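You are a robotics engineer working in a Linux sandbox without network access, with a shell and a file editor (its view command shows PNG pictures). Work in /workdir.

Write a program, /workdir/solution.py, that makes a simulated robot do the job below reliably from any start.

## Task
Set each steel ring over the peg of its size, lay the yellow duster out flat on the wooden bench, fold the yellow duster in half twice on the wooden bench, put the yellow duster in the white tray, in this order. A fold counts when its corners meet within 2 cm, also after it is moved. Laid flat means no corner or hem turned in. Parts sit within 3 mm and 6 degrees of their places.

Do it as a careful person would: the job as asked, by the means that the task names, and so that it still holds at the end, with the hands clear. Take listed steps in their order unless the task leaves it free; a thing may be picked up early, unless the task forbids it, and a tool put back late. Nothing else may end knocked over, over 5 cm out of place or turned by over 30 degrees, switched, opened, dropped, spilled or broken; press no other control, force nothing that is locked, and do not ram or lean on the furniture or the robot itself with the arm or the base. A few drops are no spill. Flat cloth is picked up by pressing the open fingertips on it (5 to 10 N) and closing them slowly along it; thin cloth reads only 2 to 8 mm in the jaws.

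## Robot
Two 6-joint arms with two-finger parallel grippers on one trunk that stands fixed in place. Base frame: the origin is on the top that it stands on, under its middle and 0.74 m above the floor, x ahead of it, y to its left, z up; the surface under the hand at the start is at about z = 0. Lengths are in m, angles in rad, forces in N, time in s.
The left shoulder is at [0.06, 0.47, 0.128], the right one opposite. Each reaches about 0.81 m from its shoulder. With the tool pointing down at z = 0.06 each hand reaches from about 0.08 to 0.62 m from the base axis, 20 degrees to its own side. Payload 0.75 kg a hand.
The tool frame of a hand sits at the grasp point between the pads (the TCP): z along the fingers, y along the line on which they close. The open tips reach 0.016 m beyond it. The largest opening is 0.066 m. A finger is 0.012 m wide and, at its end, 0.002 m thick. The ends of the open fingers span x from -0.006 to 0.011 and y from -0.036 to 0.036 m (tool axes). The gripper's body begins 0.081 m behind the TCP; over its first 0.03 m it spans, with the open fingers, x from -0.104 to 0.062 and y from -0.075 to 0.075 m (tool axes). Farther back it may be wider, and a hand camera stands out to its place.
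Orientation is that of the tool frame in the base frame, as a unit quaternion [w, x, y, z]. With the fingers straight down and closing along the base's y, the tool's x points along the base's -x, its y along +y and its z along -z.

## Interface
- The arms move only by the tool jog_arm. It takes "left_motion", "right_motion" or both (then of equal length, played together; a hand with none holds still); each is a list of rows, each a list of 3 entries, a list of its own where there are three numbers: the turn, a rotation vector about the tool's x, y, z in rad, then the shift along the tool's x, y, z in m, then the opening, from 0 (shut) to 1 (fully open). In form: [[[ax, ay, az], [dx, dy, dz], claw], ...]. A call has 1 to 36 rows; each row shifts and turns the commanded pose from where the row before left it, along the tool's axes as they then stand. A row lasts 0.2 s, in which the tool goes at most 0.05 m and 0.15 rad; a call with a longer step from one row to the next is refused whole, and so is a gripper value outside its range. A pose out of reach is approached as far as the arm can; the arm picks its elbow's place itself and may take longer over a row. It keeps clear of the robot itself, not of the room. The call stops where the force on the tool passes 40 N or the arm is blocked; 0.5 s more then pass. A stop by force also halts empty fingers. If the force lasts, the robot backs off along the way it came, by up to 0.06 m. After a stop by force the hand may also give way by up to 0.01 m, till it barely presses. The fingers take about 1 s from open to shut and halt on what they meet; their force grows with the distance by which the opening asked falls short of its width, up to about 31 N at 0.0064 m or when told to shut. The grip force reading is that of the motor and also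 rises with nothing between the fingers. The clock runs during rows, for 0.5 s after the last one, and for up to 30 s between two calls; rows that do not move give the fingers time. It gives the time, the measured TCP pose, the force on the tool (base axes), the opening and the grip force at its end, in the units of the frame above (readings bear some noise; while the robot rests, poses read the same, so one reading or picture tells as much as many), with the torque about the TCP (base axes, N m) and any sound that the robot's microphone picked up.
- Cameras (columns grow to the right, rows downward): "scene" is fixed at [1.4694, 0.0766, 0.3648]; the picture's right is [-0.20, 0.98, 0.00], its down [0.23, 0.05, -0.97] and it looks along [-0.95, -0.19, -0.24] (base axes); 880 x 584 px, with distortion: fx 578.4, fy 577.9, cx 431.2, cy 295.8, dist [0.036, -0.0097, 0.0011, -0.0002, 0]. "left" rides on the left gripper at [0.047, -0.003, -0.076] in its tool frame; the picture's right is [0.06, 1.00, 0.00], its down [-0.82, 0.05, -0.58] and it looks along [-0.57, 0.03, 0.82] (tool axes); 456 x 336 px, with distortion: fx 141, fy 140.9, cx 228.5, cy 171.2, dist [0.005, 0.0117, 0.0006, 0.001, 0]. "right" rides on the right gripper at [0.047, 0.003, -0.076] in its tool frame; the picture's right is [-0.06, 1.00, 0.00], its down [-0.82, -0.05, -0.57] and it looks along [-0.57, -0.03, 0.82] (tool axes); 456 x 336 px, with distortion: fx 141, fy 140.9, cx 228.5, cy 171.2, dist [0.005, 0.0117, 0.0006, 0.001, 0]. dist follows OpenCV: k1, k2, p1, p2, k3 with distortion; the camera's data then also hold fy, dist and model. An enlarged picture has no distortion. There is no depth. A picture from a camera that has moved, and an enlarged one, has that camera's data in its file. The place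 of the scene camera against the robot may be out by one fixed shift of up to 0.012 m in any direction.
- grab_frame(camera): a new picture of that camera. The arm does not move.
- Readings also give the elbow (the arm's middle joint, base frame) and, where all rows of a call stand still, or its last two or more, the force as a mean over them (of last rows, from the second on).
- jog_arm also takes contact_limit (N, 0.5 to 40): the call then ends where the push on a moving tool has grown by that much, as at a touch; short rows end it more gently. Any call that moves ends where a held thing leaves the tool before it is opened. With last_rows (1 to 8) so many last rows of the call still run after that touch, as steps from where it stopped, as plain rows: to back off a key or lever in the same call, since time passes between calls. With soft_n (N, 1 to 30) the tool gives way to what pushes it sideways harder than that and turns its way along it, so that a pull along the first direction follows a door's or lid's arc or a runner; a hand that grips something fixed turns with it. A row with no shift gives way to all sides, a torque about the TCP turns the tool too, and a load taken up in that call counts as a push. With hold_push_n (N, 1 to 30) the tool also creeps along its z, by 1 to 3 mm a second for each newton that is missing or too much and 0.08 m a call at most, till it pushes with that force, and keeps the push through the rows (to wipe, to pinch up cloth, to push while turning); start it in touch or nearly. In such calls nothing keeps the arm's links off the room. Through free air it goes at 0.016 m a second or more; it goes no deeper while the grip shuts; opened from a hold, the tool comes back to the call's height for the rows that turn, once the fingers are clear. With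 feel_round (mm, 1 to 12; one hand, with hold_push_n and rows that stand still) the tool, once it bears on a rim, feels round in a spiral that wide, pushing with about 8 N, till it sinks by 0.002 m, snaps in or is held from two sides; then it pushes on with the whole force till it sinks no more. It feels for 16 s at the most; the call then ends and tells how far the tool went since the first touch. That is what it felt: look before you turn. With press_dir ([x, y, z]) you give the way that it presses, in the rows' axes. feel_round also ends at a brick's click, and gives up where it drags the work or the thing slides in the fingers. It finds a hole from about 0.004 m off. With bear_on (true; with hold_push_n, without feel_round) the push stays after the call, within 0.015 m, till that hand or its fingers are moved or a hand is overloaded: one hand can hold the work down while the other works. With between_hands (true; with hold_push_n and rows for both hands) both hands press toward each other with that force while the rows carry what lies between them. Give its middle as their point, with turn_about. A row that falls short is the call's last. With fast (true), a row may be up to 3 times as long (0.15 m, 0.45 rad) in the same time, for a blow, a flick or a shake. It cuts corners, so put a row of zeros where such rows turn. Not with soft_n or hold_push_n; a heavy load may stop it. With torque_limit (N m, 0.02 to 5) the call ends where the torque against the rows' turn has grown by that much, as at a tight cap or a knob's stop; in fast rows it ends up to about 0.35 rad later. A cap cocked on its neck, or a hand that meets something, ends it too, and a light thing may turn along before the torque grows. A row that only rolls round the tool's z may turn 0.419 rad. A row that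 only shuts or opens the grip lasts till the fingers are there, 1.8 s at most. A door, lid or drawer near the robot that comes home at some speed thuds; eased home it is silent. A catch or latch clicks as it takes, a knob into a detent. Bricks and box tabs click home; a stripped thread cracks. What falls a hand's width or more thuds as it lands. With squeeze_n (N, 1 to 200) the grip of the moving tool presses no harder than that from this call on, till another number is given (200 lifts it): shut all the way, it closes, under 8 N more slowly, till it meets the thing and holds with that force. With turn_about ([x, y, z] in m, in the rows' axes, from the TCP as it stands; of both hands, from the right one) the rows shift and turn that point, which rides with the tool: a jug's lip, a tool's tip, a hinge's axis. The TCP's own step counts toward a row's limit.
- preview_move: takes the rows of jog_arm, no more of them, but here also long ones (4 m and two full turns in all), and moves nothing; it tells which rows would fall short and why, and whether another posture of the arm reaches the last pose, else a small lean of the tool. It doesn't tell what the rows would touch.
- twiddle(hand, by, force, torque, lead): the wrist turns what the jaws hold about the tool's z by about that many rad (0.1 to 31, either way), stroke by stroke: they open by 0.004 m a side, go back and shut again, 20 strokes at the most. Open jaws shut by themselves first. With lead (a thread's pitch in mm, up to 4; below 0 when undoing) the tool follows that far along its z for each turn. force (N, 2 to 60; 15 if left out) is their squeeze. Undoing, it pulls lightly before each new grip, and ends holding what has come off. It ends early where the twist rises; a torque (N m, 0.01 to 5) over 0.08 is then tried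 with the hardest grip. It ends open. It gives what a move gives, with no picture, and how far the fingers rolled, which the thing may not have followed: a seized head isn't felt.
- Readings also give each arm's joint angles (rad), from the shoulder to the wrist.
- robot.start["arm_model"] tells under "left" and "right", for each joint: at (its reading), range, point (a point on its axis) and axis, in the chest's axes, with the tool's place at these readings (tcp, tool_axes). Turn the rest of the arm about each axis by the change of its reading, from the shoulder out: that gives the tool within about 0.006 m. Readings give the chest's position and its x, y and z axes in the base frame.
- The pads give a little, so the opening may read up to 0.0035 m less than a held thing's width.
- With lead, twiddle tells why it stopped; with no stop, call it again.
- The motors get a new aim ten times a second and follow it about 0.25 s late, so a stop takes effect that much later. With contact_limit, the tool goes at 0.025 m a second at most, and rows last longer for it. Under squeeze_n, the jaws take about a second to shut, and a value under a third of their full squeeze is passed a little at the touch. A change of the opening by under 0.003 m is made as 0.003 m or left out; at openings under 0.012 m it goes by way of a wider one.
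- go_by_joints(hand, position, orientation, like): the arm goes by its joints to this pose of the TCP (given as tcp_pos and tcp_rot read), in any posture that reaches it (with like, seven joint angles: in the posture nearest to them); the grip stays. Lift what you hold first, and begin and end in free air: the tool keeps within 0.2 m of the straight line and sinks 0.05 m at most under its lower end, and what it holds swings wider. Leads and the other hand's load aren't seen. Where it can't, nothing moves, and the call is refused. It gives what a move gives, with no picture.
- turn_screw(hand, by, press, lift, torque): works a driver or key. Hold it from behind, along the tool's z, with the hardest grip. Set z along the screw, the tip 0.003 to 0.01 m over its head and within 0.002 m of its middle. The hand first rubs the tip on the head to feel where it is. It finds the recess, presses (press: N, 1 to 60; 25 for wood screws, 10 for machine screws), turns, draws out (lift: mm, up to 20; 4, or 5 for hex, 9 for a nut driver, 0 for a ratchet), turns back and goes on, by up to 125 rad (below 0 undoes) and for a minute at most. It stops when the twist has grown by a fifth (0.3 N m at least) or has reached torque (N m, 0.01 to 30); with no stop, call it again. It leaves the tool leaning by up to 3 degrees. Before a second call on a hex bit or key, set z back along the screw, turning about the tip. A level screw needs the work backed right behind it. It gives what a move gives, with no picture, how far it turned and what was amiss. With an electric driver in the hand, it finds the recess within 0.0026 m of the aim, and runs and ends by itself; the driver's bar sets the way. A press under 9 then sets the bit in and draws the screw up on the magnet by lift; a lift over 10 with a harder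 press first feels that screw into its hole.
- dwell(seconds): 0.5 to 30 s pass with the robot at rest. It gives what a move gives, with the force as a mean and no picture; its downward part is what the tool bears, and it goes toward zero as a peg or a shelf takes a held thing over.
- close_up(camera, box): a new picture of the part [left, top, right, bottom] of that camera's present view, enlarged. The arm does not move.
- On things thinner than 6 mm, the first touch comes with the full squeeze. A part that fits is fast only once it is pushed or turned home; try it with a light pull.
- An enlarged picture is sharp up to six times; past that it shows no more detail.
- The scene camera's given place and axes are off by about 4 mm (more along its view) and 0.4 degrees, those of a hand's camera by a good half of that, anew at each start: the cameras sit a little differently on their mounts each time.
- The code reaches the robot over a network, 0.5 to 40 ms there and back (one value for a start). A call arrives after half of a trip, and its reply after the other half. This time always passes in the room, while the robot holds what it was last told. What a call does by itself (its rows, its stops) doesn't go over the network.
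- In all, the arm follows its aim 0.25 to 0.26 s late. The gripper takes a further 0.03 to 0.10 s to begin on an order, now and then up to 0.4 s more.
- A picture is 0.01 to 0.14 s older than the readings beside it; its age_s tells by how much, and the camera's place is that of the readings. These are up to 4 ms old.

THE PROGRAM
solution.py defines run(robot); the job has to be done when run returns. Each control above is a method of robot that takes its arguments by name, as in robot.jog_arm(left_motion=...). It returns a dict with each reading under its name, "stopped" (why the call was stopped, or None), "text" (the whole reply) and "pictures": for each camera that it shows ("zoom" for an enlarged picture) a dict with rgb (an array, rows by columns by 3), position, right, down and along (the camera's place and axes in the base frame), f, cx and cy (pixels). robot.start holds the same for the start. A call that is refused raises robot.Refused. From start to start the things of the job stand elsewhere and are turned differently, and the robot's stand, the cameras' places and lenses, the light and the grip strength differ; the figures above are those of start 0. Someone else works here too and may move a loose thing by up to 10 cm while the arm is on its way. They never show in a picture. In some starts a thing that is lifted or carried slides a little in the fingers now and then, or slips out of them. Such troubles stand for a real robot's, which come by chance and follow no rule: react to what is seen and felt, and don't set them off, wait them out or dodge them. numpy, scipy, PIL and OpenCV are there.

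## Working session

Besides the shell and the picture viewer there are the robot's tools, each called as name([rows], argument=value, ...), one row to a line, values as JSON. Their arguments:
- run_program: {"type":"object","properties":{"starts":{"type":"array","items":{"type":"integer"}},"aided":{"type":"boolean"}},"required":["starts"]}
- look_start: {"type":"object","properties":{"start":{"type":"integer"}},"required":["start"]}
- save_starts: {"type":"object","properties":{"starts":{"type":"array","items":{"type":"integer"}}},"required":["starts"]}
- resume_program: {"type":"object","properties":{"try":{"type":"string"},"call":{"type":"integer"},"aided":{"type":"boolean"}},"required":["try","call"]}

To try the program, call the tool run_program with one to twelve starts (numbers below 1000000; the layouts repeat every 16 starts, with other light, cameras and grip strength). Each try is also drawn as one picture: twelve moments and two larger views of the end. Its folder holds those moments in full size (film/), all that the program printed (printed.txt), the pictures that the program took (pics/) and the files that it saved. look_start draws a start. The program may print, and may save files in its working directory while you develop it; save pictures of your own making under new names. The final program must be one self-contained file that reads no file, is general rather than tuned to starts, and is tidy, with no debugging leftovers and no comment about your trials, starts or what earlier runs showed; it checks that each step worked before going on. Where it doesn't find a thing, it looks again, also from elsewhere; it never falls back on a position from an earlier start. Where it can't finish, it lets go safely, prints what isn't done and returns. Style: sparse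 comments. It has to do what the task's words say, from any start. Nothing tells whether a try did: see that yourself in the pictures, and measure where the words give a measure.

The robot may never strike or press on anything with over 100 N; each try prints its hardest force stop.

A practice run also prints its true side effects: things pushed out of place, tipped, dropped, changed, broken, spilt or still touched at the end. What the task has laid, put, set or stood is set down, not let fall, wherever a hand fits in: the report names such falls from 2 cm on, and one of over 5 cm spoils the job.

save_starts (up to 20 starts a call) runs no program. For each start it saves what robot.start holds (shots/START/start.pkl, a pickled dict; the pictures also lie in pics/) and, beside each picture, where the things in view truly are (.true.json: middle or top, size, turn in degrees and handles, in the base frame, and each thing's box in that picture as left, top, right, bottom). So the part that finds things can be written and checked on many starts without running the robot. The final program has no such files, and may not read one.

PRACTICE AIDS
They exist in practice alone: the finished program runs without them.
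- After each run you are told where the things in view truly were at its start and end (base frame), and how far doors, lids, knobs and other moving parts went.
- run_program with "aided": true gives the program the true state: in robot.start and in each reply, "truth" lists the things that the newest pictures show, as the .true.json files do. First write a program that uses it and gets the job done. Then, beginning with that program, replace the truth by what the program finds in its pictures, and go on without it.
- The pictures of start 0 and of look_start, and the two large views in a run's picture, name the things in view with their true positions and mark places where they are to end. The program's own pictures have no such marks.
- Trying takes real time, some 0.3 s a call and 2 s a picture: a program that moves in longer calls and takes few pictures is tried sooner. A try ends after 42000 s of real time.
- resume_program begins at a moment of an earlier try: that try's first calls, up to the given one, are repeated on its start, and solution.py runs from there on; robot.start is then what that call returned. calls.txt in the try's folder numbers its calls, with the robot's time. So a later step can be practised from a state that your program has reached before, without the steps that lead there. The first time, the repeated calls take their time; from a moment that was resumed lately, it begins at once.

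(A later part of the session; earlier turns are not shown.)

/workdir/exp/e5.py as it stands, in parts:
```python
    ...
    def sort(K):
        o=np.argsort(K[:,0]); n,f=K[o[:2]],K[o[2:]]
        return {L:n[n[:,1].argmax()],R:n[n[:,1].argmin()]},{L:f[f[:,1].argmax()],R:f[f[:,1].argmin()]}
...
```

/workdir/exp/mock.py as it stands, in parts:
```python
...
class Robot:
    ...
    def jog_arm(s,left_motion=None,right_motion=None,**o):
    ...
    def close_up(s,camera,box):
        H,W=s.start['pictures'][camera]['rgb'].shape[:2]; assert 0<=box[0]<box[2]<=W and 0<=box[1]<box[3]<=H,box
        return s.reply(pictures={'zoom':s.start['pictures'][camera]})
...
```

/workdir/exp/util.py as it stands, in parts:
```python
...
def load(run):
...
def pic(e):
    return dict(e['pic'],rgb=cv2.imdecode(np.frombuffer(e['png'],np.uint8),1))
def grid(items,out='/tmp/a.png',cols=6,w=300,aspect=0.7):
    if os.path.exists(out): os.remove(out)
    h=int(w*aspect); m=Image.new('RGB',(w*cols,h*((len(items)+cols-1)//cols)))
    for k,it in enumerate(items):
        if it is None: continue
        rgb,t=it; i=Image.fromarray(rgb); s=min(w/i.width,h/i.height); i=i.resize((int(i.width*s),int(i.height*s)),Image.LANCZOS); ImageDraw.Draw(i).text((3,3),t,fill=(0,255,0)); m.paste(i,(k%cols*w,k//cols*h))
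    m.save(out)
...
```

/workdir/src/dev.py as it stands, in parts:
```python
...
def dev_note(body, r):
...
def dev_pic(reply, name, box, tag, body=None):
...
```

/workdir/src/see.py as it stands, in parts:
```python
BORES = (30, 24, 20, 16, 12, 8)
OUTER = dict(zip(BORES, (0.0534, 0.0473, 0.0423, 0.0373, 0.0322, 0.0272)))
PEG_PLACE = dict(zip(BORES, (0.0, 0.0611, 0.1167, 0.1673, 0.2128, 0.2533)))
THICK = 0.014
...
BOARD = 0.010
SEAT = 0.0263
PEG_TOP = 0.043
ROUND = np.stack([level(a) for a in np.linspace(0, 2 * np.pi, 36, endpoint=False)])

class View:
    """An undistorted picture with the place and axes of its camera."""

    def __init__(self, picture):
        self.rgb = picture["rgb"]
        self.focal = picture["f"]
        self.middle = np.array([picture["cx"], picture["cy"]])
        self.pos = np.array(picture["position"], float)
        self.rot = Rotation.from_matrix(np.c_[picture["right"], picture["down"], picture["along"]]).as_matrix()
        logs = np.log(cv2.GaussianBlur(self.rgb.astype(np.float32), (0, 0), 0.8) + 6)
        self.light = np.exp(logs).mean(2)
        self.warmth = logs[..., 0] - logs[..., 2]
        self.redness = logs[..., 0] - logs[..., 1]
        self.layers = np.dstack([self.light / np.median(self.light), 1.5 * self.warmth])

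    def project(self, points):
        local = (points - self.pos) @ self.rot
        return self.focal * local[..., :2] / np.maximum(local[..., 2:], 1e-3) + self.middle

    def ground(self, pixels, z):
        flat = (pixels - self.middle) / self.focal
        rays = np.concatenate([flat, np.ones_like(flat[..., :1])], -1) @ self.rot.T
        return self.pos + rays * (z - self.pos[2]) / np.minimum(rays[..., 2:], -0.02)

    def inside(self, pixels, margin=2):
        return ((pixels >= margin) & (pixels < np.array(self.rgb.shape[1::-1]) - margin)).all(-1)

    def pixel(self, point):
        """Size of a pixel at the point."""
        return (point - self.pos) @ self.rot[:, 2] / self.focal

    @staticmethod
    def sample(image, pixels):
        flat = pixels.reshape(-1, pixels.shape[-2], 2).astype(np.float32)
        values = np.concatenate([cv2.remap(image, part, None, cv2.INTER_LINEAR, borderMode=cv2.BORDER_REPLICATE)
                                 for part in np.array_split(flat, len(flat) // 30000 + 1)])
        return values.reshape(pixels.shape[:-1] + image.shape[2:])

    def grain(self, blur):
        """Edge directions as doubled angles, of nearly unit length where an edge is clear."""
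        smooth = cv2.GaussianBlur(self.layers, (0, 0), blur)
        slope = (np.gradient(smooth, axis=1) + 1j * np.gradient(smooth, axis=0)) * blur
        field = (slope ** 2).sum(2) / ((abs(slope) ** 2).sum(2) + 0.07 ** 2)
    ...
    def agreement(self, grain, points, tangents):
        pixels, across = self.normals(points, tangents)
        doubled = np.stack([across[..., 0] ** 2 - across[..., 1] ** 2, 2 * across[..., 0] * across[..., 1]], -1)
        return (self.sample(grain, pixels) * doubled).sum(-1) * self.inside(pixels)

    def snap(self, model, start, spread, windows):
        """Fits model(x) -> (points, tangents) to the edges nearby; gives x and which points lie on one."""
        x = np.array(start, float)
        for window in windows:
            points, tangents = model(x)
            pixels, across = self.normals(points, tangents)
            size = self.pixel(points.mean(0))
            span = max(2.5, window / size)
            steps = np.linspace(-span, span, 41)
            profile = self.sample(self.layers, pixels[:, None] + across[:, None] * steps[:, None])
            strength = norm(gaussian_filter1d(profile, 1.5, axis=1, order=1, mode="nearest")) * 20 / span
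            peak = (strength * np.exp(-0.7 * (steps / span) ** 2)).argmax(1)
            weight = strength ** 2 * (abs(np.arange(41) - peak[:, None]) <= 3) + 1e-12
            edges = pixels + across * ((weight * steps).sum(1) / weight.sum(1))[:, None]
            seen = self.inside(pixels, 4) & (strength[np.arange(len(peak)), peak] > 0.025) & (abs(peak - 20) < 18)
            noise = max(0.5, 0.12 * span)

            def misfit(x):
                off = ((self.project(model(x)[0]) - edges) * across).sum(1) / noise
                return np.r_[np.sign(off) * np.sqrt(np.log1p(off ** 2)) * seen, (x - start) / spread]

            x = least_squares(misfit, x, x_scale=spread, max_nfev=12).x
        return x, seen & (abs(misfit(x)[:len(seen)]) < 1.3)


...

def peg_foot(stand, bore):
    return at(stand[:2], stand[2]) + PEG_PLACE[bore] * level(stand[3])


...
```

View /tmp/a.png

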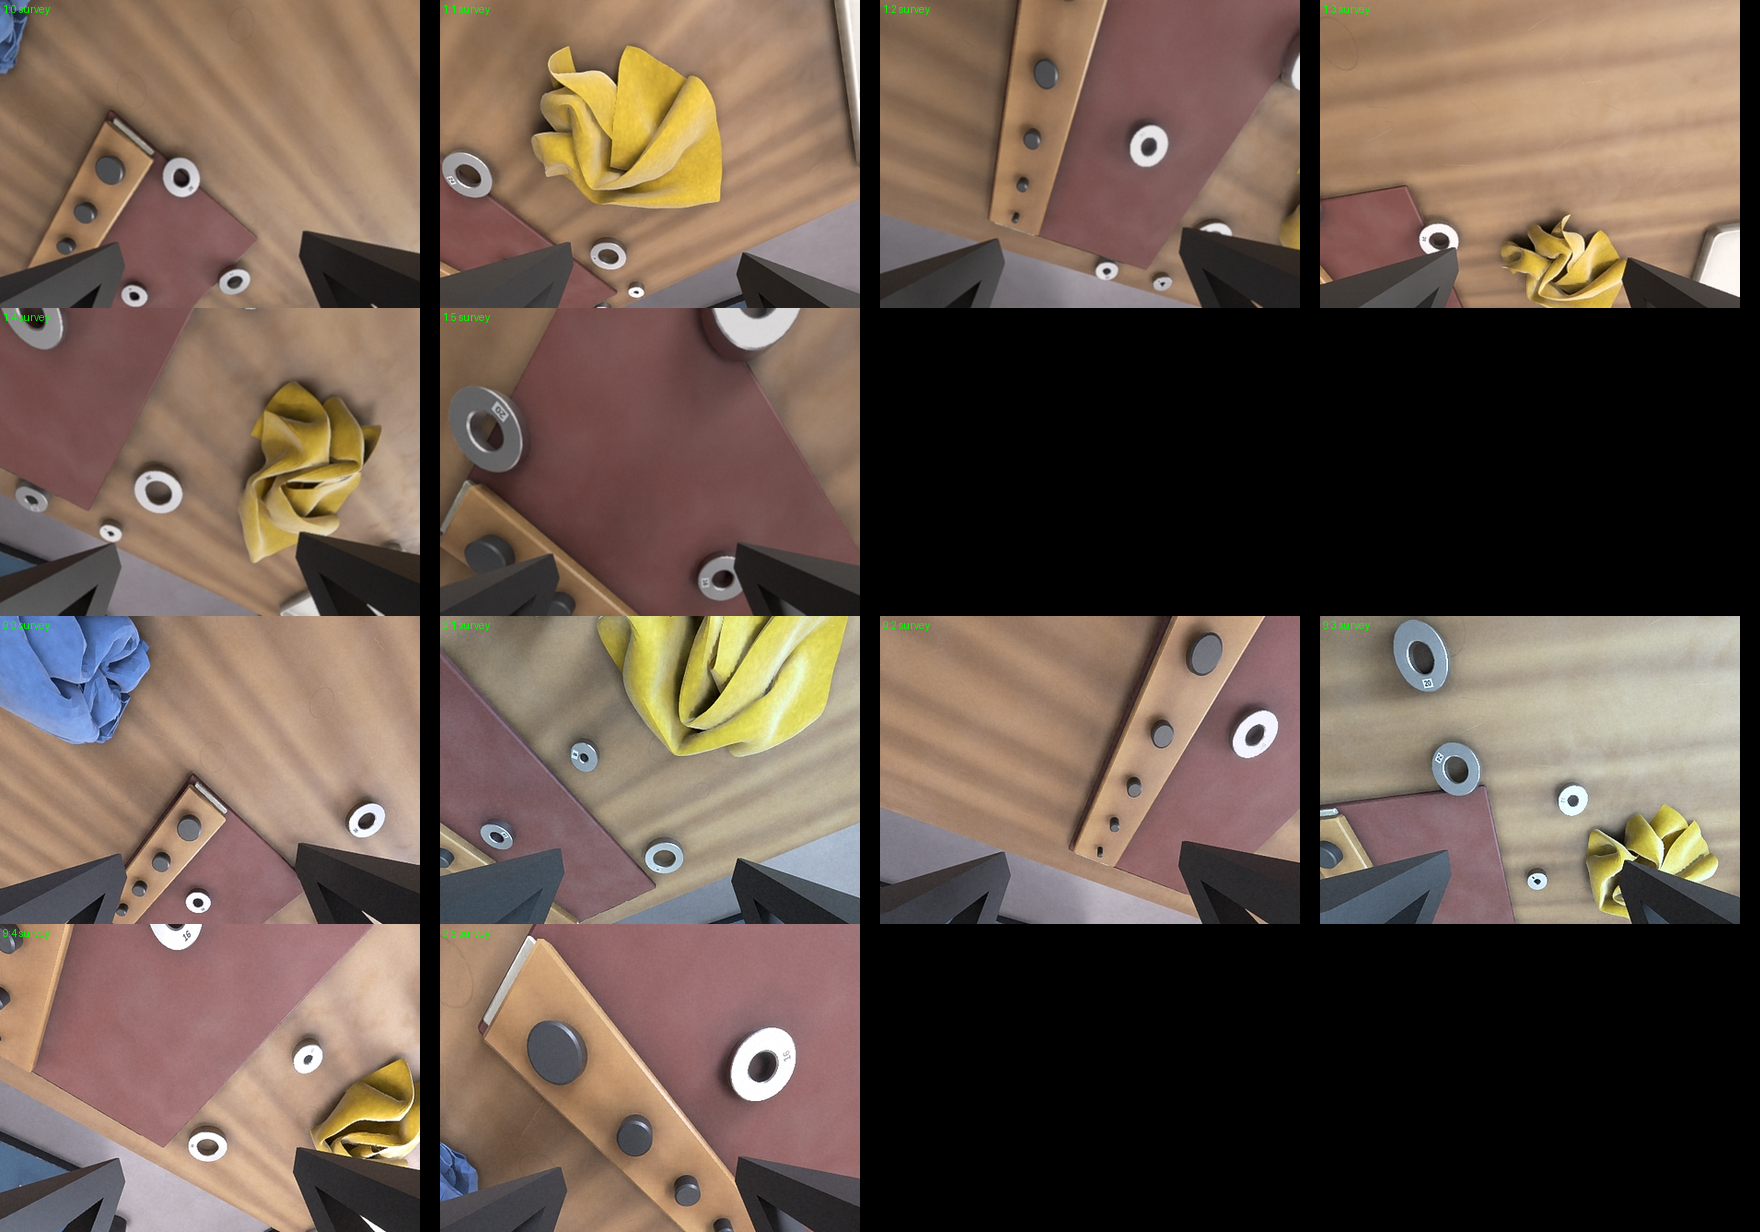

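```bash
cd /workdir; cp src/core.py src/core_old.py; cp src/see.py src/see_old.py
cat > src/core.py <<'E'
import cv2
import numpy as np
from scipy.ndimage import gaussian_filter1d, maximum_filter
from scipy.optimize import least_squares
from scipy.spatial.transform import Rotation

UP = np.array([0.0, 0.0, 1.0])
DOWN = np.diag([-1.0, 1.0, -1.0])
TIP = 0.016
JAW = 0.066
UPPER_ARM, FOREARM, WRIST = 0.306, 0.3, 0.2
# Expected errors of an arm: six joint offsets, its base's shift, its camera's turn and shift.
ARM_ERRORS = np.r_[[0.011] * 3, [0.035] * 3, [0.004] * 3, [0.005] * 3, [0.002] * 3]


class Trouble(Exception):
    """A step could not be done."""


def turn(vector):
    return Rotation.from_rotvec(vector).as_matrix()


def turn_of(matrix):
    return Rotation.from_matrix(matrix).as_rotvec()


def norm(v):
    return np.linalg.norm(v, axis=-1)


def unit(v):
    return v / np.maximum(norm(v), 1e-9)[..., None]


def wrap(angle):
    return (angle + np.pi) % (2 * np.pi) - np.pi


def heading(v):
    return np.arctan2(v[1], v[0])


def level(angle):
    return np.array([np.cos(angle), np.sin(angle), 0.0])


def at(point, z):
    return np.array([point[0], point[1], z])


def moved(pose, shift):
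    return np.r_[pose[:3] + shift, pose[3:]]


def axes_of(pose):
    """Tool axes of a pose [x, y, z, yaw, tilt, roll]; tilt points the fingers ahead."""
    return Rotation.from_euler("ZYX", [pose[3], -pose[4], pose[5]]).as_matrix() @ DOWN


def eye(distance, angle=0.09):
    """A point in the hand camera's clear view, in tool axes."""
    return np.array([0.047 - distance * np.sin(angle), 0.0, distance * np.cos(angle) - 0.076])


class Hand:
    """One arm. Poses are true ones; `errors` ties them to what the motors read."""

    def __init__(self, side, start):
        self.side = side
        self.sign = 1 if side == "left" else -1
        self.shoulder = np.array(start["chest position"]) + start["arm_model"][side]["point"][1]
        self.errors = np.zeros(len(ARM_ERRORS))
        self.read(start)
        self.sent = self.reading
        self.grip = 1.0
        self.lens = start["pictures"][side]
        pos, rot = self.reading
        axes = np.c_[self.lens["right"], self.lens["down"], self.lens["along"]]
        self.mount = (self.lens["position"] - pos) @ rot, Rotation.from_matrix(rot.T @ axes).as_matrix()

    def read(self, reply):
        w, x, y, z = reply[self.side + "_tcp_rot"]
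        self.reading = np.array(reply[self.side + "_tcp_pos"]), Rotation.from_quat([x, y, z, w]).as_matrix()
        self.force = np.array(reply[self.side + "_force"])
        self.width = reply[self.side + "_width"]

    def joints(self, pos, rot):
        """Points and axes of the six joints."""
        wrist = pos - WRIST * rot[:, 2]
        span = wrist - self.shoulder
        side = level(heading(span) + np.pi / 2)
        lift = np.arccos(min(1.0, (UPPER_ARM ** 2 + span @ span - FOREARM ** 2) / (2 * UPPER_ARM * norm(span))))
        elbow = self.shoulder + UPPER_ARM * turn(-lift * side) @ unit(span)
        fore = unit(wrist - elbow)
        return (np.array([self.shoulder, self.shoulder, elbow, wrist, wrist, wrist]),
                np.array([UP, side, side, fore, unit(np.cross(fore, rot[:, 2])), rot[:, 2]]))

    def true(self, pos, rot):
        points, axes = self.joints(pos, rot)
        shifted = pos
        for point, axis, offset in zip(points[::-1], axes[::-1], self.errors[5::-1]):
            swing = turn(axis * offset)
            shifted, rot = point + swing @ (shifted - point), swing @ rot
        return shifted + self.errors[6:9], rot

    def as_read(self, pose):
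        wanted = axes_of(pose)
        pos, rot = pose[:3], wanted
        for _ in range(3):
            true_pos, true_rot = self.true(pos, rot)
            pos, rot = pos + pose[:3] - true_pos, wanted @ true_rot.T @ rot
        return pos, rot

    def pose_of(self, reading):
        pos, rot = self.true(*reading)
        yaw, pitch, roll = Rotation.from_matrix(rot @ DOWN).as_euler("ZYX")
        return np.r_[pos, self.bearing(pos) + wrap(yaw - self.bearing(pos)), -pitch, roll]

    @property
    def now(self):
        return self.pose_of(self.reading)

    @property
    def aim(self):
        return self.pose_of(self.sent)

    def camera(self, reading):
        pos, rot = self.true(*reading)
        return pos + rot @ (self.mount[0] + self.errors[12:]), rot @ turn(self.errors[9:12]) @ self.mount[1]

    def bearing(self, point):
        return heading(np.asarray(point)[:2] - self.shoulder[:2])

    def reaches(self, pose, spare=0.012):
        pos, rot = self.as_read(pose)
        points, axes = self.joints(pos, rot)
        return (norm(points[3] - self.shoulder) < UPPER_ARM + FOREARM - spare
                and points[2, 2] - self.shoulder[2] > 0.048 + spare
                and axes[3] @ axes[5] > np.cos(2.19 - 6 * spare))

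    def pose(self, point, yaw=None, tilt=0.0, spot=(0.0, 0.0, 0.0), spare=0.012):
        """A pose with the tool's spot at the point, tilted further where the arm would not reach."""
        bearing = self.bearing(point)
        yaw = bearing if yaw is None else bearing + wrap(yaw - bearing)
        for extra in np.arange(0, 1.3, 0.04) * np.sign(np.cos(yaw - bearing)):
            pose = np.r_[point, yaw, tilt + extra, 0.0]
            pose[:3] -= axes_of(pose) @ spot
            if self.reaches(pose, spare):
                return pose
        raise Trouble(f"the {self.side} hand does not reach {np.round(point, 2)}")

    def rates(self, pose):
        """Change of the pose with each joint."""
        points, axes = self.joints(*self.as_read(pose))
        angles = np.c_[UP, -level(pose[3] + np.pi / 2), -axes_of(pose)[:, 0]]
        return np.r_[np.cross(axes, pose[:3] - points).T, np.linalg.solve(angles, axes.T)]

    def row(self, pose, grip):
        (pos, rot), self.sent, self.grip = self.sent, self.as_read(pose), float(grip)
        return [turn_of(rot.T @ self.sent[1]).tolist(), ((self.sent[0] - pos) @ rot).tolist(), self.grip]


class Body:
    """Moves the hands, keeps track of their commanded poses and takes their pictures."""

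    def __init__(self, robot):
        self.robot = robot
        self.left = Hand("left", robot.start)
        self.right = Hand("right", robot.start)
        self.hands = (self.left, self.right)

    def other(self, hand):
        return self.right if hand is self.left else self.left

    def note(self, reply):
        for hand in self.hands:
            hand.read(reply)
        return reply

    def play(self, tracks, **options):
        """Runs {hand: [(pose, grip), ...]}, a row an entry. False if it did not run as asked."""
        for first in range(0, len(next(iter(tracks.values()))), 36):
            rows = {hand.side + "_motion": [hand.row(*step) for step in track[first:first + 36]]
                    for hand, track in tracks.items()}
            reply = self.note(self.robot.jog_arm(**rows, **options))
            dev_note(self, reply, rows, options)  # dev
            if reply["stopped"] or "out of reach" in reply["text"]:
                for hand in tracks:
                    hand.sent = hand.reading
                return False
        return True

    def move(self, goals, speed=0.22, grip=None, hold=0, **options):
        """Moves {hand: pose or list of poses} together on straight legs."""
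        paths = {hand: np.vstack([hand.aim, poses]) for hand, poses in goals.items()}
        tracks = {hand: [] for hand in goals}
        for leg in range(1, len(next(iter(paths.values())))):
            steps = [path[leg] - path[leg - 1] for path in paths.values()]
            rows = int(max(max(norm(step[:3]) / (0.2 * speed), norm(step[3:]) / 0.125) for step in steps)) + 1
            for hand, path in paths.items():
                opening = hand.grip if grip is None else min(1.0, grip / JAW)
                tracks[hand] += [(pose, opening) for pose in np.linspace(path[leg - 1], path[leg], rows + 1)[1:]]
        return self.play({hand: track + track[-1:] * hold for hand, track in tracks.items()}, **options)

    def shift(self, hand, shift, **options):
        return self.move({hand: moved(hand.aim, shift)}, **options)

    def travel(self, goals, height=0.09, **options):
        """Goes to {hand: pose} at no less than the height, and makes up for a stop on the way."""
        def raised(pose):
            return moved(pose, max(0.0, height - pose[2]) * UP)

        for _ in range(3):
            legs = {hand: [raised(hand.aim), raised(goal), goal] for hand, goal in goals.items()}
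            self.move(legs, **options)
            if all(norm((hand.now - goal)[:3]) < 0.03 for hand, goal in goals.items()):
                return
            for hand in goals:
                hand.sent = hand.reading
        raise Trouble("an arm is held up")

    def ease(self, hand, goal, tolerance, **options):
        """Comes down on a pose with each joint's friction taken up the way that a further descent needs."""
        rates = hand.rates(goal)
        sinking = np.linalg.solve(rates, [0, 0, -1, 0, 0, 0])
        back = -rates @ (0.4 * sinking + np.where(sinking < -0.1, -1.0, 1.0))
        for _ in range(4):
            lead = goal + hand.aim - hand.now
            self.move({hand: [lead + 0.026 * back, lead + 0.026 * back, lead + 0.006 * back]}, speed=0.12, **options)
            self.move({hand: goal + hand.aim - hand.now})
            log('   ease', (hand.now - goal) * 1000)  # dev
            if norm((hand.now - goal)[:3] * [1, 1, 0.4]) < tolerance:
                return True
        return False

    def picture(self, hand, point, zoom):
        """An enlarged picture from the hand's camera, centred on the point as far as it can be."""
        pos, rot = hand.camera(hand.reading)
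        local = (point - pos) @ rot
        size = np.array(hand.lens["rgb"].shape[1::-1])
        middle = hand.lens["f"] * local[:2] / max(local[2], 0.01) + [hand.lens["cx"], hand.lens["cy"]]
        corner = np.clip(middle - size / zoom / 2, 0, size - size / zoom)
        box = np.r_[corner, corner + size / zoom].astype(int).tolist()
        reply = self.note(self.robot.close_up(camera=hand.side, box=box))
        dev_pic(reply, hand.side, box, self)  # dev
        return View(reply["pictures"]["zoom"], hand)
E
python3 - <<'E'
import re
s=open('/workdir/src/see_old.py').read()
a=s.index('class View:'); b=s.index('    def project(')
s=s[:a]+'''class View:
    """An undistorted picture from a hand's camera."""

    def __init__(self, picture, hand):
        self.hand, self.reading, self.opening = hand, hand.reading, hand.width
        self.focal = picture["f"]
        self.middle = np.array([picture["cx"], picture["cy"]])
        pos, rot = self.reading
        axes = Rotation.from_matrix(np.c_[picture["right"], picture["down"], picture["along"]]).as_matrix()
        self.swing = (rot @ hand.mount[1]).T @ axes
        self.locate()
        self.rgb = picture["rgb"]
        self.logs = np.log(cv2.GaussianBlur(self.rgb.astype(np.float32), (0, 0), 0.8) + 6)
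        light = np.exp(self.logs).mean(2)
        self.layers = np.dstack([light / np.median(light), 1.5 * (self.logs[..., 0] - self.logs[..., 2])])

    def locate(self):
        self.pos, rot = self.hand.camera(self.reading)
        self.rot = rot @ self.swing

    def clear(self, points):
        """Which points are in the picture and not behind a finger."""
        pos, rot = self.hand.true(*self.reading)
        lens, rays = (self.pos - pos) @ rot, (points - self.pos) @ rot
        hits = lens + rays * (lens[0] - 0.014) / np.maximum(-rays[..., :1], 1e-6)
        hidden = (hits[..., 2] < TIP + 0.006) & (abs(hits[..., 1]) > self.opening / 2 * (hits[..., 2] + 0.076) / 0.12 - 0.003)
        return self.inside(self.project(points)) & ~hidden

    def plan(self, centre, half, step):
        """The ground round a point as seen from above: places, log colours and where they are valid."""
        ticks = np.arange(-half, half + step / 2, step)
        places = centre + np.stack(np.meshgrid(ticks, ticks, [0.0], indexing="ij"), -1)[:, :, 0]
        return places, self.sample(self.logs, self.project(places)), self.clear(places)

'''+s[b:]
s=s[:s.index('def peg_foot')]
s=s.replace("seen = self.inside(pixels, 4) &","seen = self.inside(pixels, 4) &")
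s+='''def disc(radius):
    return cv2.getStructuringElement(cv2.MORPH_ELLIPSE, (2 * int(round(radius)) + 1,) * 2)


def peaks(score, least, apart):
    found = np.argwhere((score == maximum_filter(score, apart)) & (score > least))
    return sorted(map(tuple, found), key=lambda index: -score[index])


def greyness(logs, valid):
    """0 for the colour of wood or warmer, 1 for grey or colder."""
    warmth = logs[..., 0] - logs[..., 2]
    return np.clip((np.percentile(warmth[valid], 65) - warmth - 0.22) / 0.16, 0, 1)


def spot_rings(view, centre, half):
    """Places that look like a bright grey band round a hole."""
    step = 0.0015
    places, logs, valid = view.plan(at(centre, THICK + BOARD / 2), half, step)
    if valid.sum() < 500:
        return []
    light = logs.mean(2)
    steel = (greyness(logs, valid) * np.clip((light - np.median(light[valid]) + 0.3) / 0.2, 0, 1) * valid).astype(np.float32)
    radius = norm(np.mgrid[-24:25, -24:25].T) * step
    scores = []
    for bore in BORES:
        hole, outer = bore / 2000, OUTER[bore] / 2
        parts = radius < 0.8 * hole, (radius > hole) & (radius < outer), abs(radius - outer - 0.005) < 0.003
        kernel = sum(weight * part / part.sum() for weight, part in zip((-0.55, 1.0, -0.55), parts))
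        scores.append(cv2.filter2D(steel, -1, kernel))
    return [places[index] for index in peaks(np.max(scores, 0) * valid, 0.36, 31)]


def peg_top(stand, bore):
    """A stand is [x, y, z, yaw] of the top of its largest peg."""
    return stand[:3] + PEG_PLACE[bore] * level(stand[3])


def fit_peg(view, top, bore, reach):
    """The place and score of the peg's top that best fits the picture within reach of top."""
    far = ROUND @ unit(at(top - view.pos, 0)) > 0
    tangents = np.cross(UP, ROUND)

    def model(x):
        rim = ROUND * (bore / 2000 - 0.0005 + x[2]) - np.outer(np.where(far, 0.0015, PEG_TOP - SEAT), UP)
        return at(x, top[2]) + rim, tangents

    step = max(0.0008, reach / 8)
    ticks = np.arange(-reach, reach + 1e-6, step)
    shifts = np.stack(np.meshgrid(ticks, ticks, [0.0]), -1).reshape(-1, 1, 3)
    grain = view.grain(max(1.0, 0.7 * step / view.pixel(top)))
    match = view.agreement(grain, model(at(top, 0))[0] + shifts, tangents).mean(1)
    x, _ = view.snap(model, at(top, 0) + shifts[match.argmax(), 0], np.array([0.003, 0.003, 0.0003]), (0.002, 0.0012, 0.001))
    return at(x, top[2]), view.agreement(view.grain(max(1.0, 0.0005 / view.pixel(top))), *model(x)).mean()


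def spot_pegs(view, centre, half):
    """{bore: top} for a row of dark grey discs with the stand's spacing and sizes."""
    step = 0.0015
    places, logs, valid = view.plan(at(centre, (PEG_TOP + SEAT) / 2), half, step)
    if valid.sum() < 500:
        return {}
    red = np.where(valid, logs[..., 0], logs[..., 0][valid].min())
    dark = (cv2.morphologyEx(red, cv2.MORPH_BLACKHAT, disc(0.022 / step)) > 0.45) & (greyness(logs, valid) > 0.3) & valid
    depth = cv2.GaussianBlur(cv2.distanceTransform(dark.astype(np.uint8), cv2.DIST_L2, 5), (0, 0), 1) * step
    found = peaks(depth, 0.0018, 15)[:40]
    if len(found) < 3:
        return {}
    spots, radii = np.array([places[i] for i in found]), np.array([depth[i] for i in found])
    row, sizes = np.array(list(PEG_PLACE.values())), np.array(BORES) / 2000 - 0.0005
    best, pegs = 2.2, {}
    for i, j in np.ndindex(len(spots), len(spots)):
        for k in range(4):
            scale = norm(spots[j] - spots[i]) / (row[k + 2] - row[k])
            if abs(scale - 1) < 0.15:
                guesses = spots[i] + np.outer((row - row[k]) * scale, unit(spots[j] - spots[i]))
                misses = (norm(guesses[:, None] - spots) / 0.008) ** 2 + ((radii - sizes[:, None] * scale) / 0.004) ** 2
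                fits = np.maximum(0, 1 - misses.min(1))
                if fits.sum() - abs(scale - 1) > best:
                    best = fits.sum() - abs(scale - 1)
                    pegs = {bore: spots[n] for bore, n, fit in zip(BORES, misses.argmin(1), fits) if fit > 0}
    return {bore: view.ground(view.project(spot + UP * (PEG_TOP - SEAT) / 2), PEG_TOP) for bore, spot in pegs.items()}


class Mark:
    """A thing that stays in place while it is seen from several sides: [x, y, z, yaw]."""

    def __init__(self, place, height, leeway):
        self.place, self.height, self.leeway = np.array(place, float), height, leeway


class Survey:
    """Learns the arms' errors and the marks' places together from sightings."""

    def __init__(self, hands):
        self.hands = hands
        self.sightings = []

    def add(self, view, mark, point, along=0.0, ranged=False):
        pos, rot = view.hand.camera(view.reading)
        self.sightings.append((view.hand, view.reading, (point - pos) @ rot, mark, along, ranged))

    def solve(self):
        marks = list({id(sighting[3]): sighting[3] for sighting in self.sightings}.values())
        count = len(ARM_ERRORS)
        for sweep in range(4):
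            weights = np.concatenate([1 / ARM_ERRORS] * 2 + [[1, 1, 1 / mark.leeway, 1] for mark in marks])
            misses = np.concatenate([-hand.errors for hand in self.hands]
                                    + [[0, 0, mark.height - mark.place[2], 0] for mark in marks])
            matrix, values, frames = [np.diag(weights)], [weights * misses], {}
            for hand, reading, local, mark, along, ranged in self.sightings:
                if id(reading) not in frames:
                    frames[id(reading)] = hand.camera(reading) + hand.joints(*reading)
                pos, rot, points, axes = frames[id(reading)]
                ray, distance = rot @ unit(local), norm(local)
                point = mark.place[:3] + along * level(mark.place[3])
                slopes = np.zeros((3, len(weights)))
                first, place = count * self.hands.index(hand), 2 * count + 4 * marks.index(mark)
                slopes[:, first:first + count] = np.r_[np.cross(axes, point - points), np.eye(3),
                                                       np.cross(reading[1].T, point - pos), reading[1].T].T
                slopes[:, place:place + 4] = -np.c_[np.eye(3), along * level(mark.place[3] + np.pi / 2)]
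                scale = (np.eye(3) - np.outer(ray, ray)) / (0.0005 + 0.002 * distance)
                scale += np.outer(ray, ray) / (distance * (0.015 if ranged else 1.0))
                miss = scale @ (point - pos - rot @ local)
                trust = 1 / np.sqrt(1 + miss @ miss / (400, 36, 9, 9)[sweep])
                matrix.append(trust * scale @ slopes)
                values.append(trust * miss)
            matrix = np.vstack(matrix)
            change = np.linalg.solve(matrix.T @ matrix, matrix.T @ np.concatenate(values))
            for hand, part in zip(self.hands, change[:2 * count].reshape(2, -1)):
                hand.errors = hand.errors + part
            for mark, part in zip(marks, change[2 * count:].reshape(-1, 4)):
                mark.place = mark.place + part
        log('   survey misses', np.sort([norm(v) for v in values[1:]])[[len(values) // 2 - 1, -1]], len(values) - 1)  # dev
'''
open('/workdir/src/see.py','w').write(s)
E
cat > exp/off.py <<'E'
"""offline helpers: exec(open('/workdir/exp/off.py').read())"""
import sys,time,os,pickle,json; sys.path.insert(0,'/workdir/exp')
from util import *
def log(*a): pass
exec(open('/workdir/src/core.py').read()+open('/workdir/src/see.py').read())
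NM={'eight':8,'twelve':12,'sixteen':16,'twenty':20,'twenty-four':24,'thirty':30}
def truth(e): return {NM[t['name'].split()[0]]:t for t in e['truth'] or [] if 'setting ring' in t['name']}
def hands(s):
    st=pickle.load(open(f'/workdir/shots/{s%16}/start.pkl','rb')); return {k:Hand(k,st) for k in ('left','right')}
def view(e,H):
    h=H[e['cam']]; h.read(e['read'])
    if 'errors' in e: h.errors=e['errors']
    return View(pic(e),h)
def dot(im,v,p,c=(0,255,0),r=3):
    for u in v.project(np.atleast_2d(p)): cv2.circle(im,(int(u[0]),int(u[1])),r,c,-1)
np.set_printoptions(precision=4,suppress=True,linewidth=200)
E
cat > /tmp/g1.py <<'E'
exec(open('/workdir/exp/off.py').read())
items=[]
for s in map(int,sys.argv[1:]):
    H=hands(s)
    for e in load(f'007_start{s}'):
        if e['tag']!='survey': continue
        v=view(e,H); c=v.ground(np.array([228.,168]),0); t0=time.time()
        R=spot_rings(v,c,.33); t1=time.time(); P=spot_pegs(v,c,.33); t2=time.time()
        im=v.rgb.copy(); px=np.stack(np.meshgrid(np.arange(456.),np.arange(336.)),-1); m=v.clear(v.ground(px,0)); im[~m,2]=160
        for r in R: dot(im,v,r,r=4)
        for b,p in P.items():
            q,sc=fit_peg(v,p,b,.006); dot(im,v,q,(255,0,255)); cv2.putText(im,f'{b}:{sc:.1f}',tuple(int(x) for x in v.project(q)+8),0,.55,(255,255,255),1)
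        items.append((im,f"{s}:{e['n']} {t1-t0:.2f} {t2-t1:.2f}"))
grid(items,cols=6,w=310)
E
python3 /tmp/g1.py 0 1 2 3 5 6
```

```text
Traceback (most recent call last):
  File "/tmp/g1.py", line 9, in <module>
    im=v.rgb.copy(); px=np.stack(np.meshgrid(np.arange(456.),np.arange(336.)),-1); m=v.clear(v.ground(px,0)); im[~m,2]=160
                                                                                                              ~~^^^^^^
IndexError: boolean index did not match indexed array along axis 0; size of axis is 334 but size of corresponding boolean axis is 336
```

View /tmp/a.png

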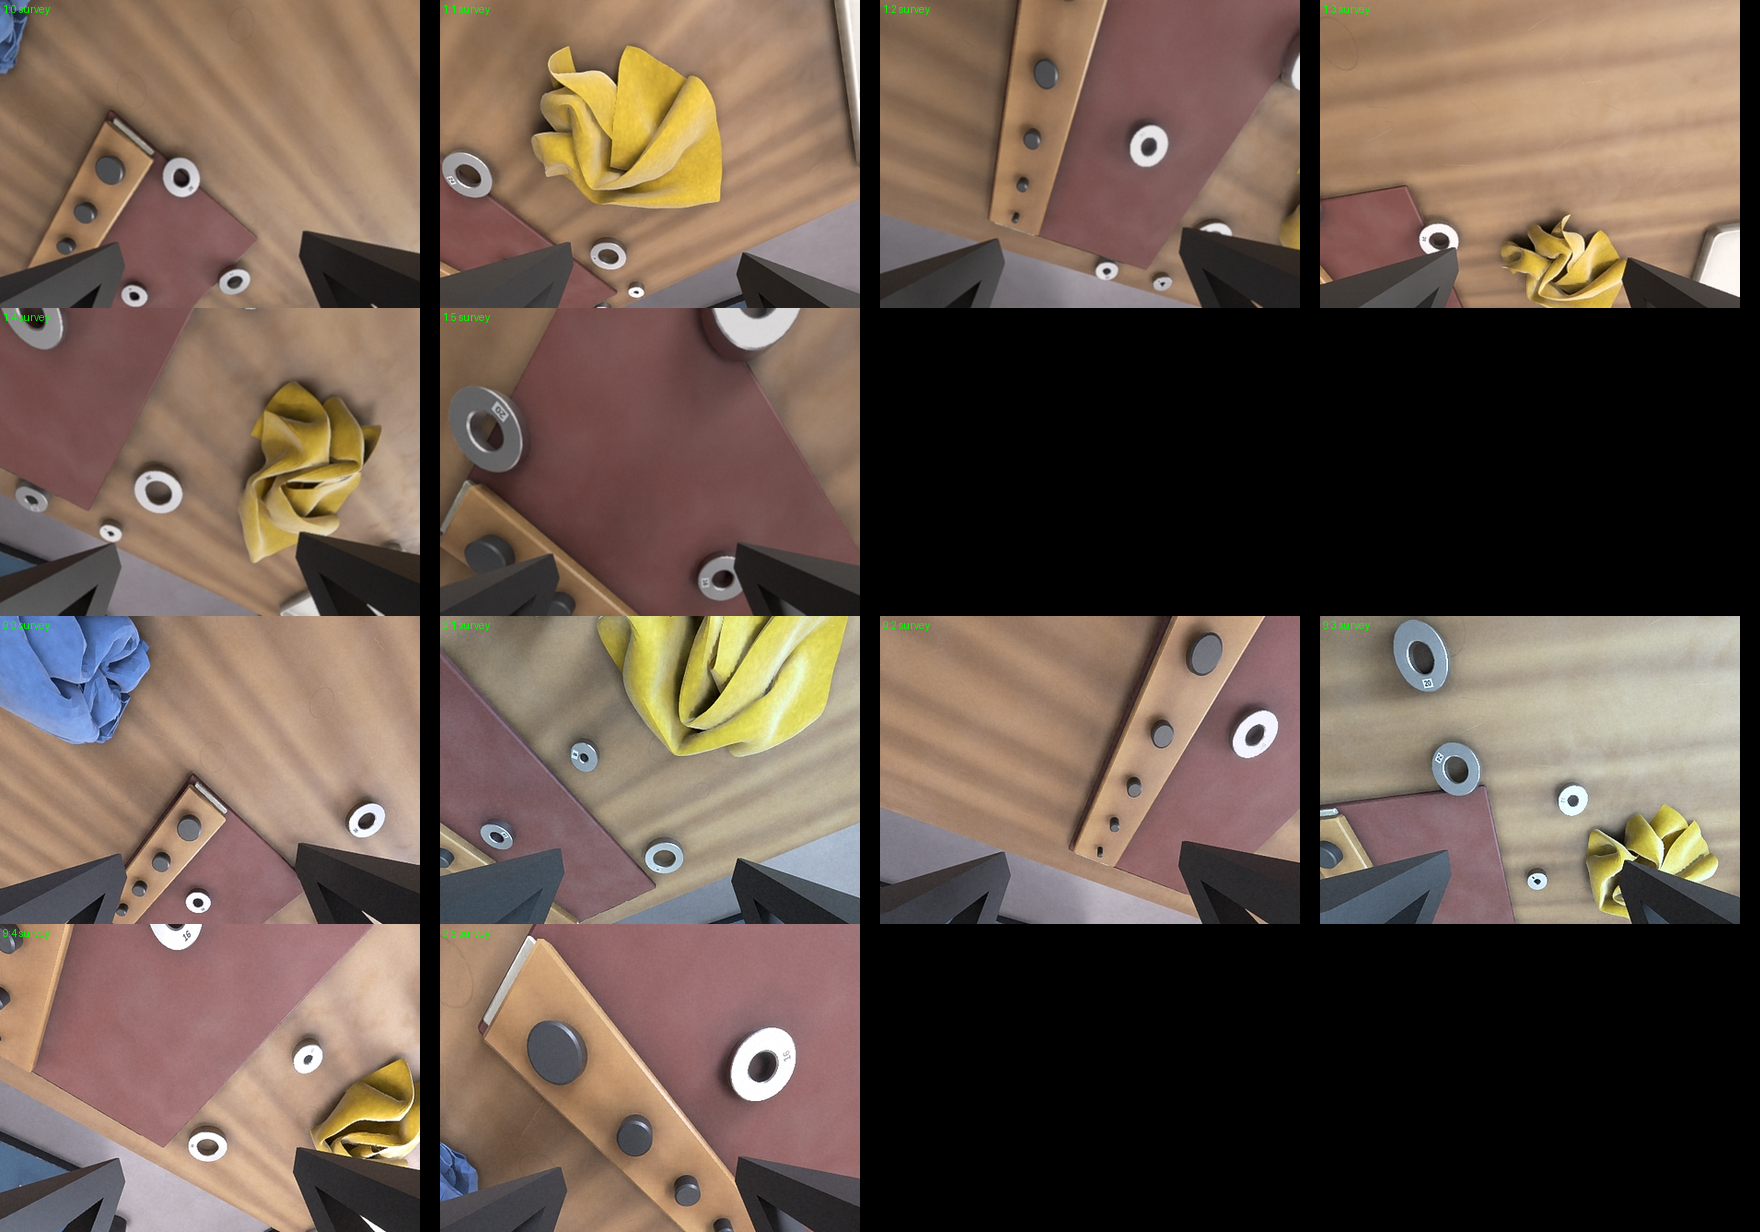

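```bash
cd /workdir; sed -i 's/np.arange(456.),np.arange(336.)/np.arange(im.shape[1]*1.),np.arange(im.shape[0]*1.)/' /tmp/g1.py; rm /tmp/a.png; python3 /tmp/g1.py 0 1 2 3 5 6
```

```text
(no output)
```

View /tmp/a.png

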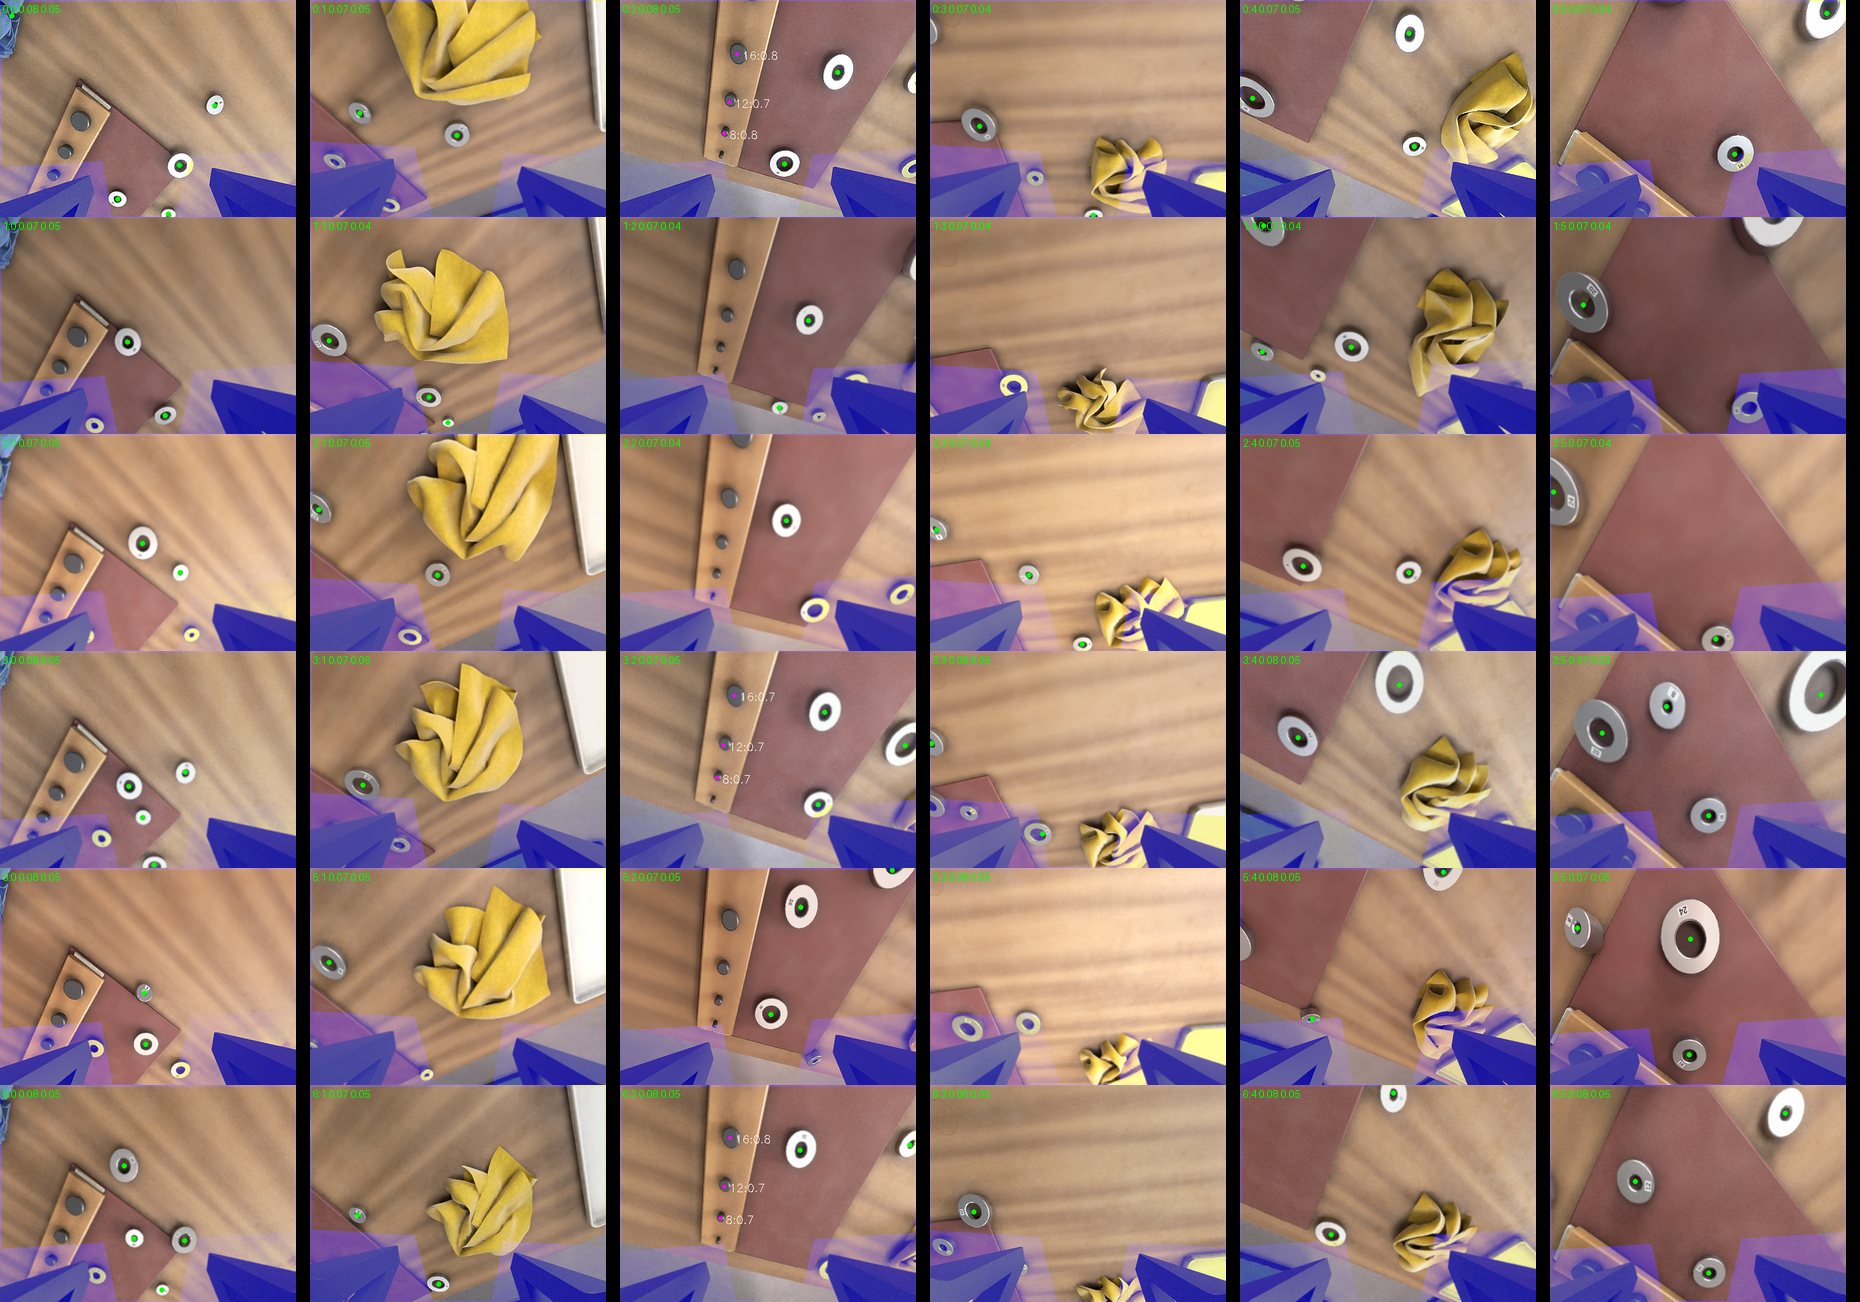

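```bash
cd /workdir; python3 - <<'E'
s=open('src/see.py').read()
a=s.index('        hits = lens + rays'); b=s.index('        return self.inside(self.project(points)) & ~hidden')
s=s[:a]+'''        near = lens + rays * (lens[0] - 0.012) / np.maximum(-rays[..., :1], 1e-6)
        far = lens + rays / np.maximum(-rays[..., :1] / (lens[0] + 0.007), rays[..., 2:] / (TIP - lens[2]))
        aside = abs(near[..., 1]) - self.opening / 2
        hidden = (near[..., 2] < TIP + 0.004 - 0.4 * np.maximum(0, aside - 0.005)) & (abs(far[..., 1]) > self.opening / 2 - 0.005)
'''+s[b:]
s=s.replace('''    depth = cv2.GaussianBlur(cv2.distanceTransform(dark.astype(np.uint8), cv2.DIST_L2, 5), (0, 0), 1) * step
    found = peaks(depth, 0.0018, 15)[:40]''','''    depth = cv2.distanceTransform(dark.astype(np.uint8), cv2.DIST_L2, 5) * step
    found = peaks(cv2.GaussianBlur(depth, (0, 0), 1), 0.0012, 15)[:30]''')
s=s.replace("def spot_pegs(view, centre, half):","def spot_pegs(view, centre, half, least=3.6):").replace("best, pegs = 2.2, {}","best, pegs = least, {}")
s=s.replace("misses = (norm(guesses[:, None] - spots) / 0.008) ** 2 + ((radii - sizes[:, None] * scale) / 0.004) ** 2","misses = (norm(guesses[:, None] - spots) / 0.012) ** 2 + ((radii - sizes[:, None] * scale) / 0.005) ** 2")
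open('src/see.py','w').write(s)
E
cat > /tmp/g2.py <<'E'
exec(open('/workdir/exp/off.py').read())
items=[]
for s in map(int,sys.argv[1:]):
    H=hands(s)
    for e in load(f'007_start{s}'):
        if e['n'] not in (0,2): continue
        v=view(e,H); c=v.ground(np.array([228.,168]),0); t0=time.time()
        R=spot_rings(v,c,.33); t1=time.time(); P=spot_pegs(v,c,.33,2.0); t2=time.time()
        im=v.rgb.copy(); px=np.stack(np.meshgrid(np.arange(im.shape[1]*1.),np.arange(im.shape[0]*1.)),-1); m=v.clear(v.ground(px,0)); im[~m,2]=160
        for r in R: dot(im,v,r,r=4)
        for b,p in P.items():
            q,sc=fit_peg(v,p,b,.006); dot(im,v,q,(255,0,255)); cv2.putText(im,f'{b}:{sc:.1f}',tuple(int(x) for x in v.project(q)+8),0,.7,(255,255,255),2)
        items.append((im,f"{s}:{e['n']} {t1-t0:.2f} {t2-t1:.2f}"))
grid(items,cols=6,w=250)
E
rm /tmp/a.png; python3 /tmp/g2.py 0 1 2 3 4 5 6 9 10 13 15
```

```text
(no output)
```

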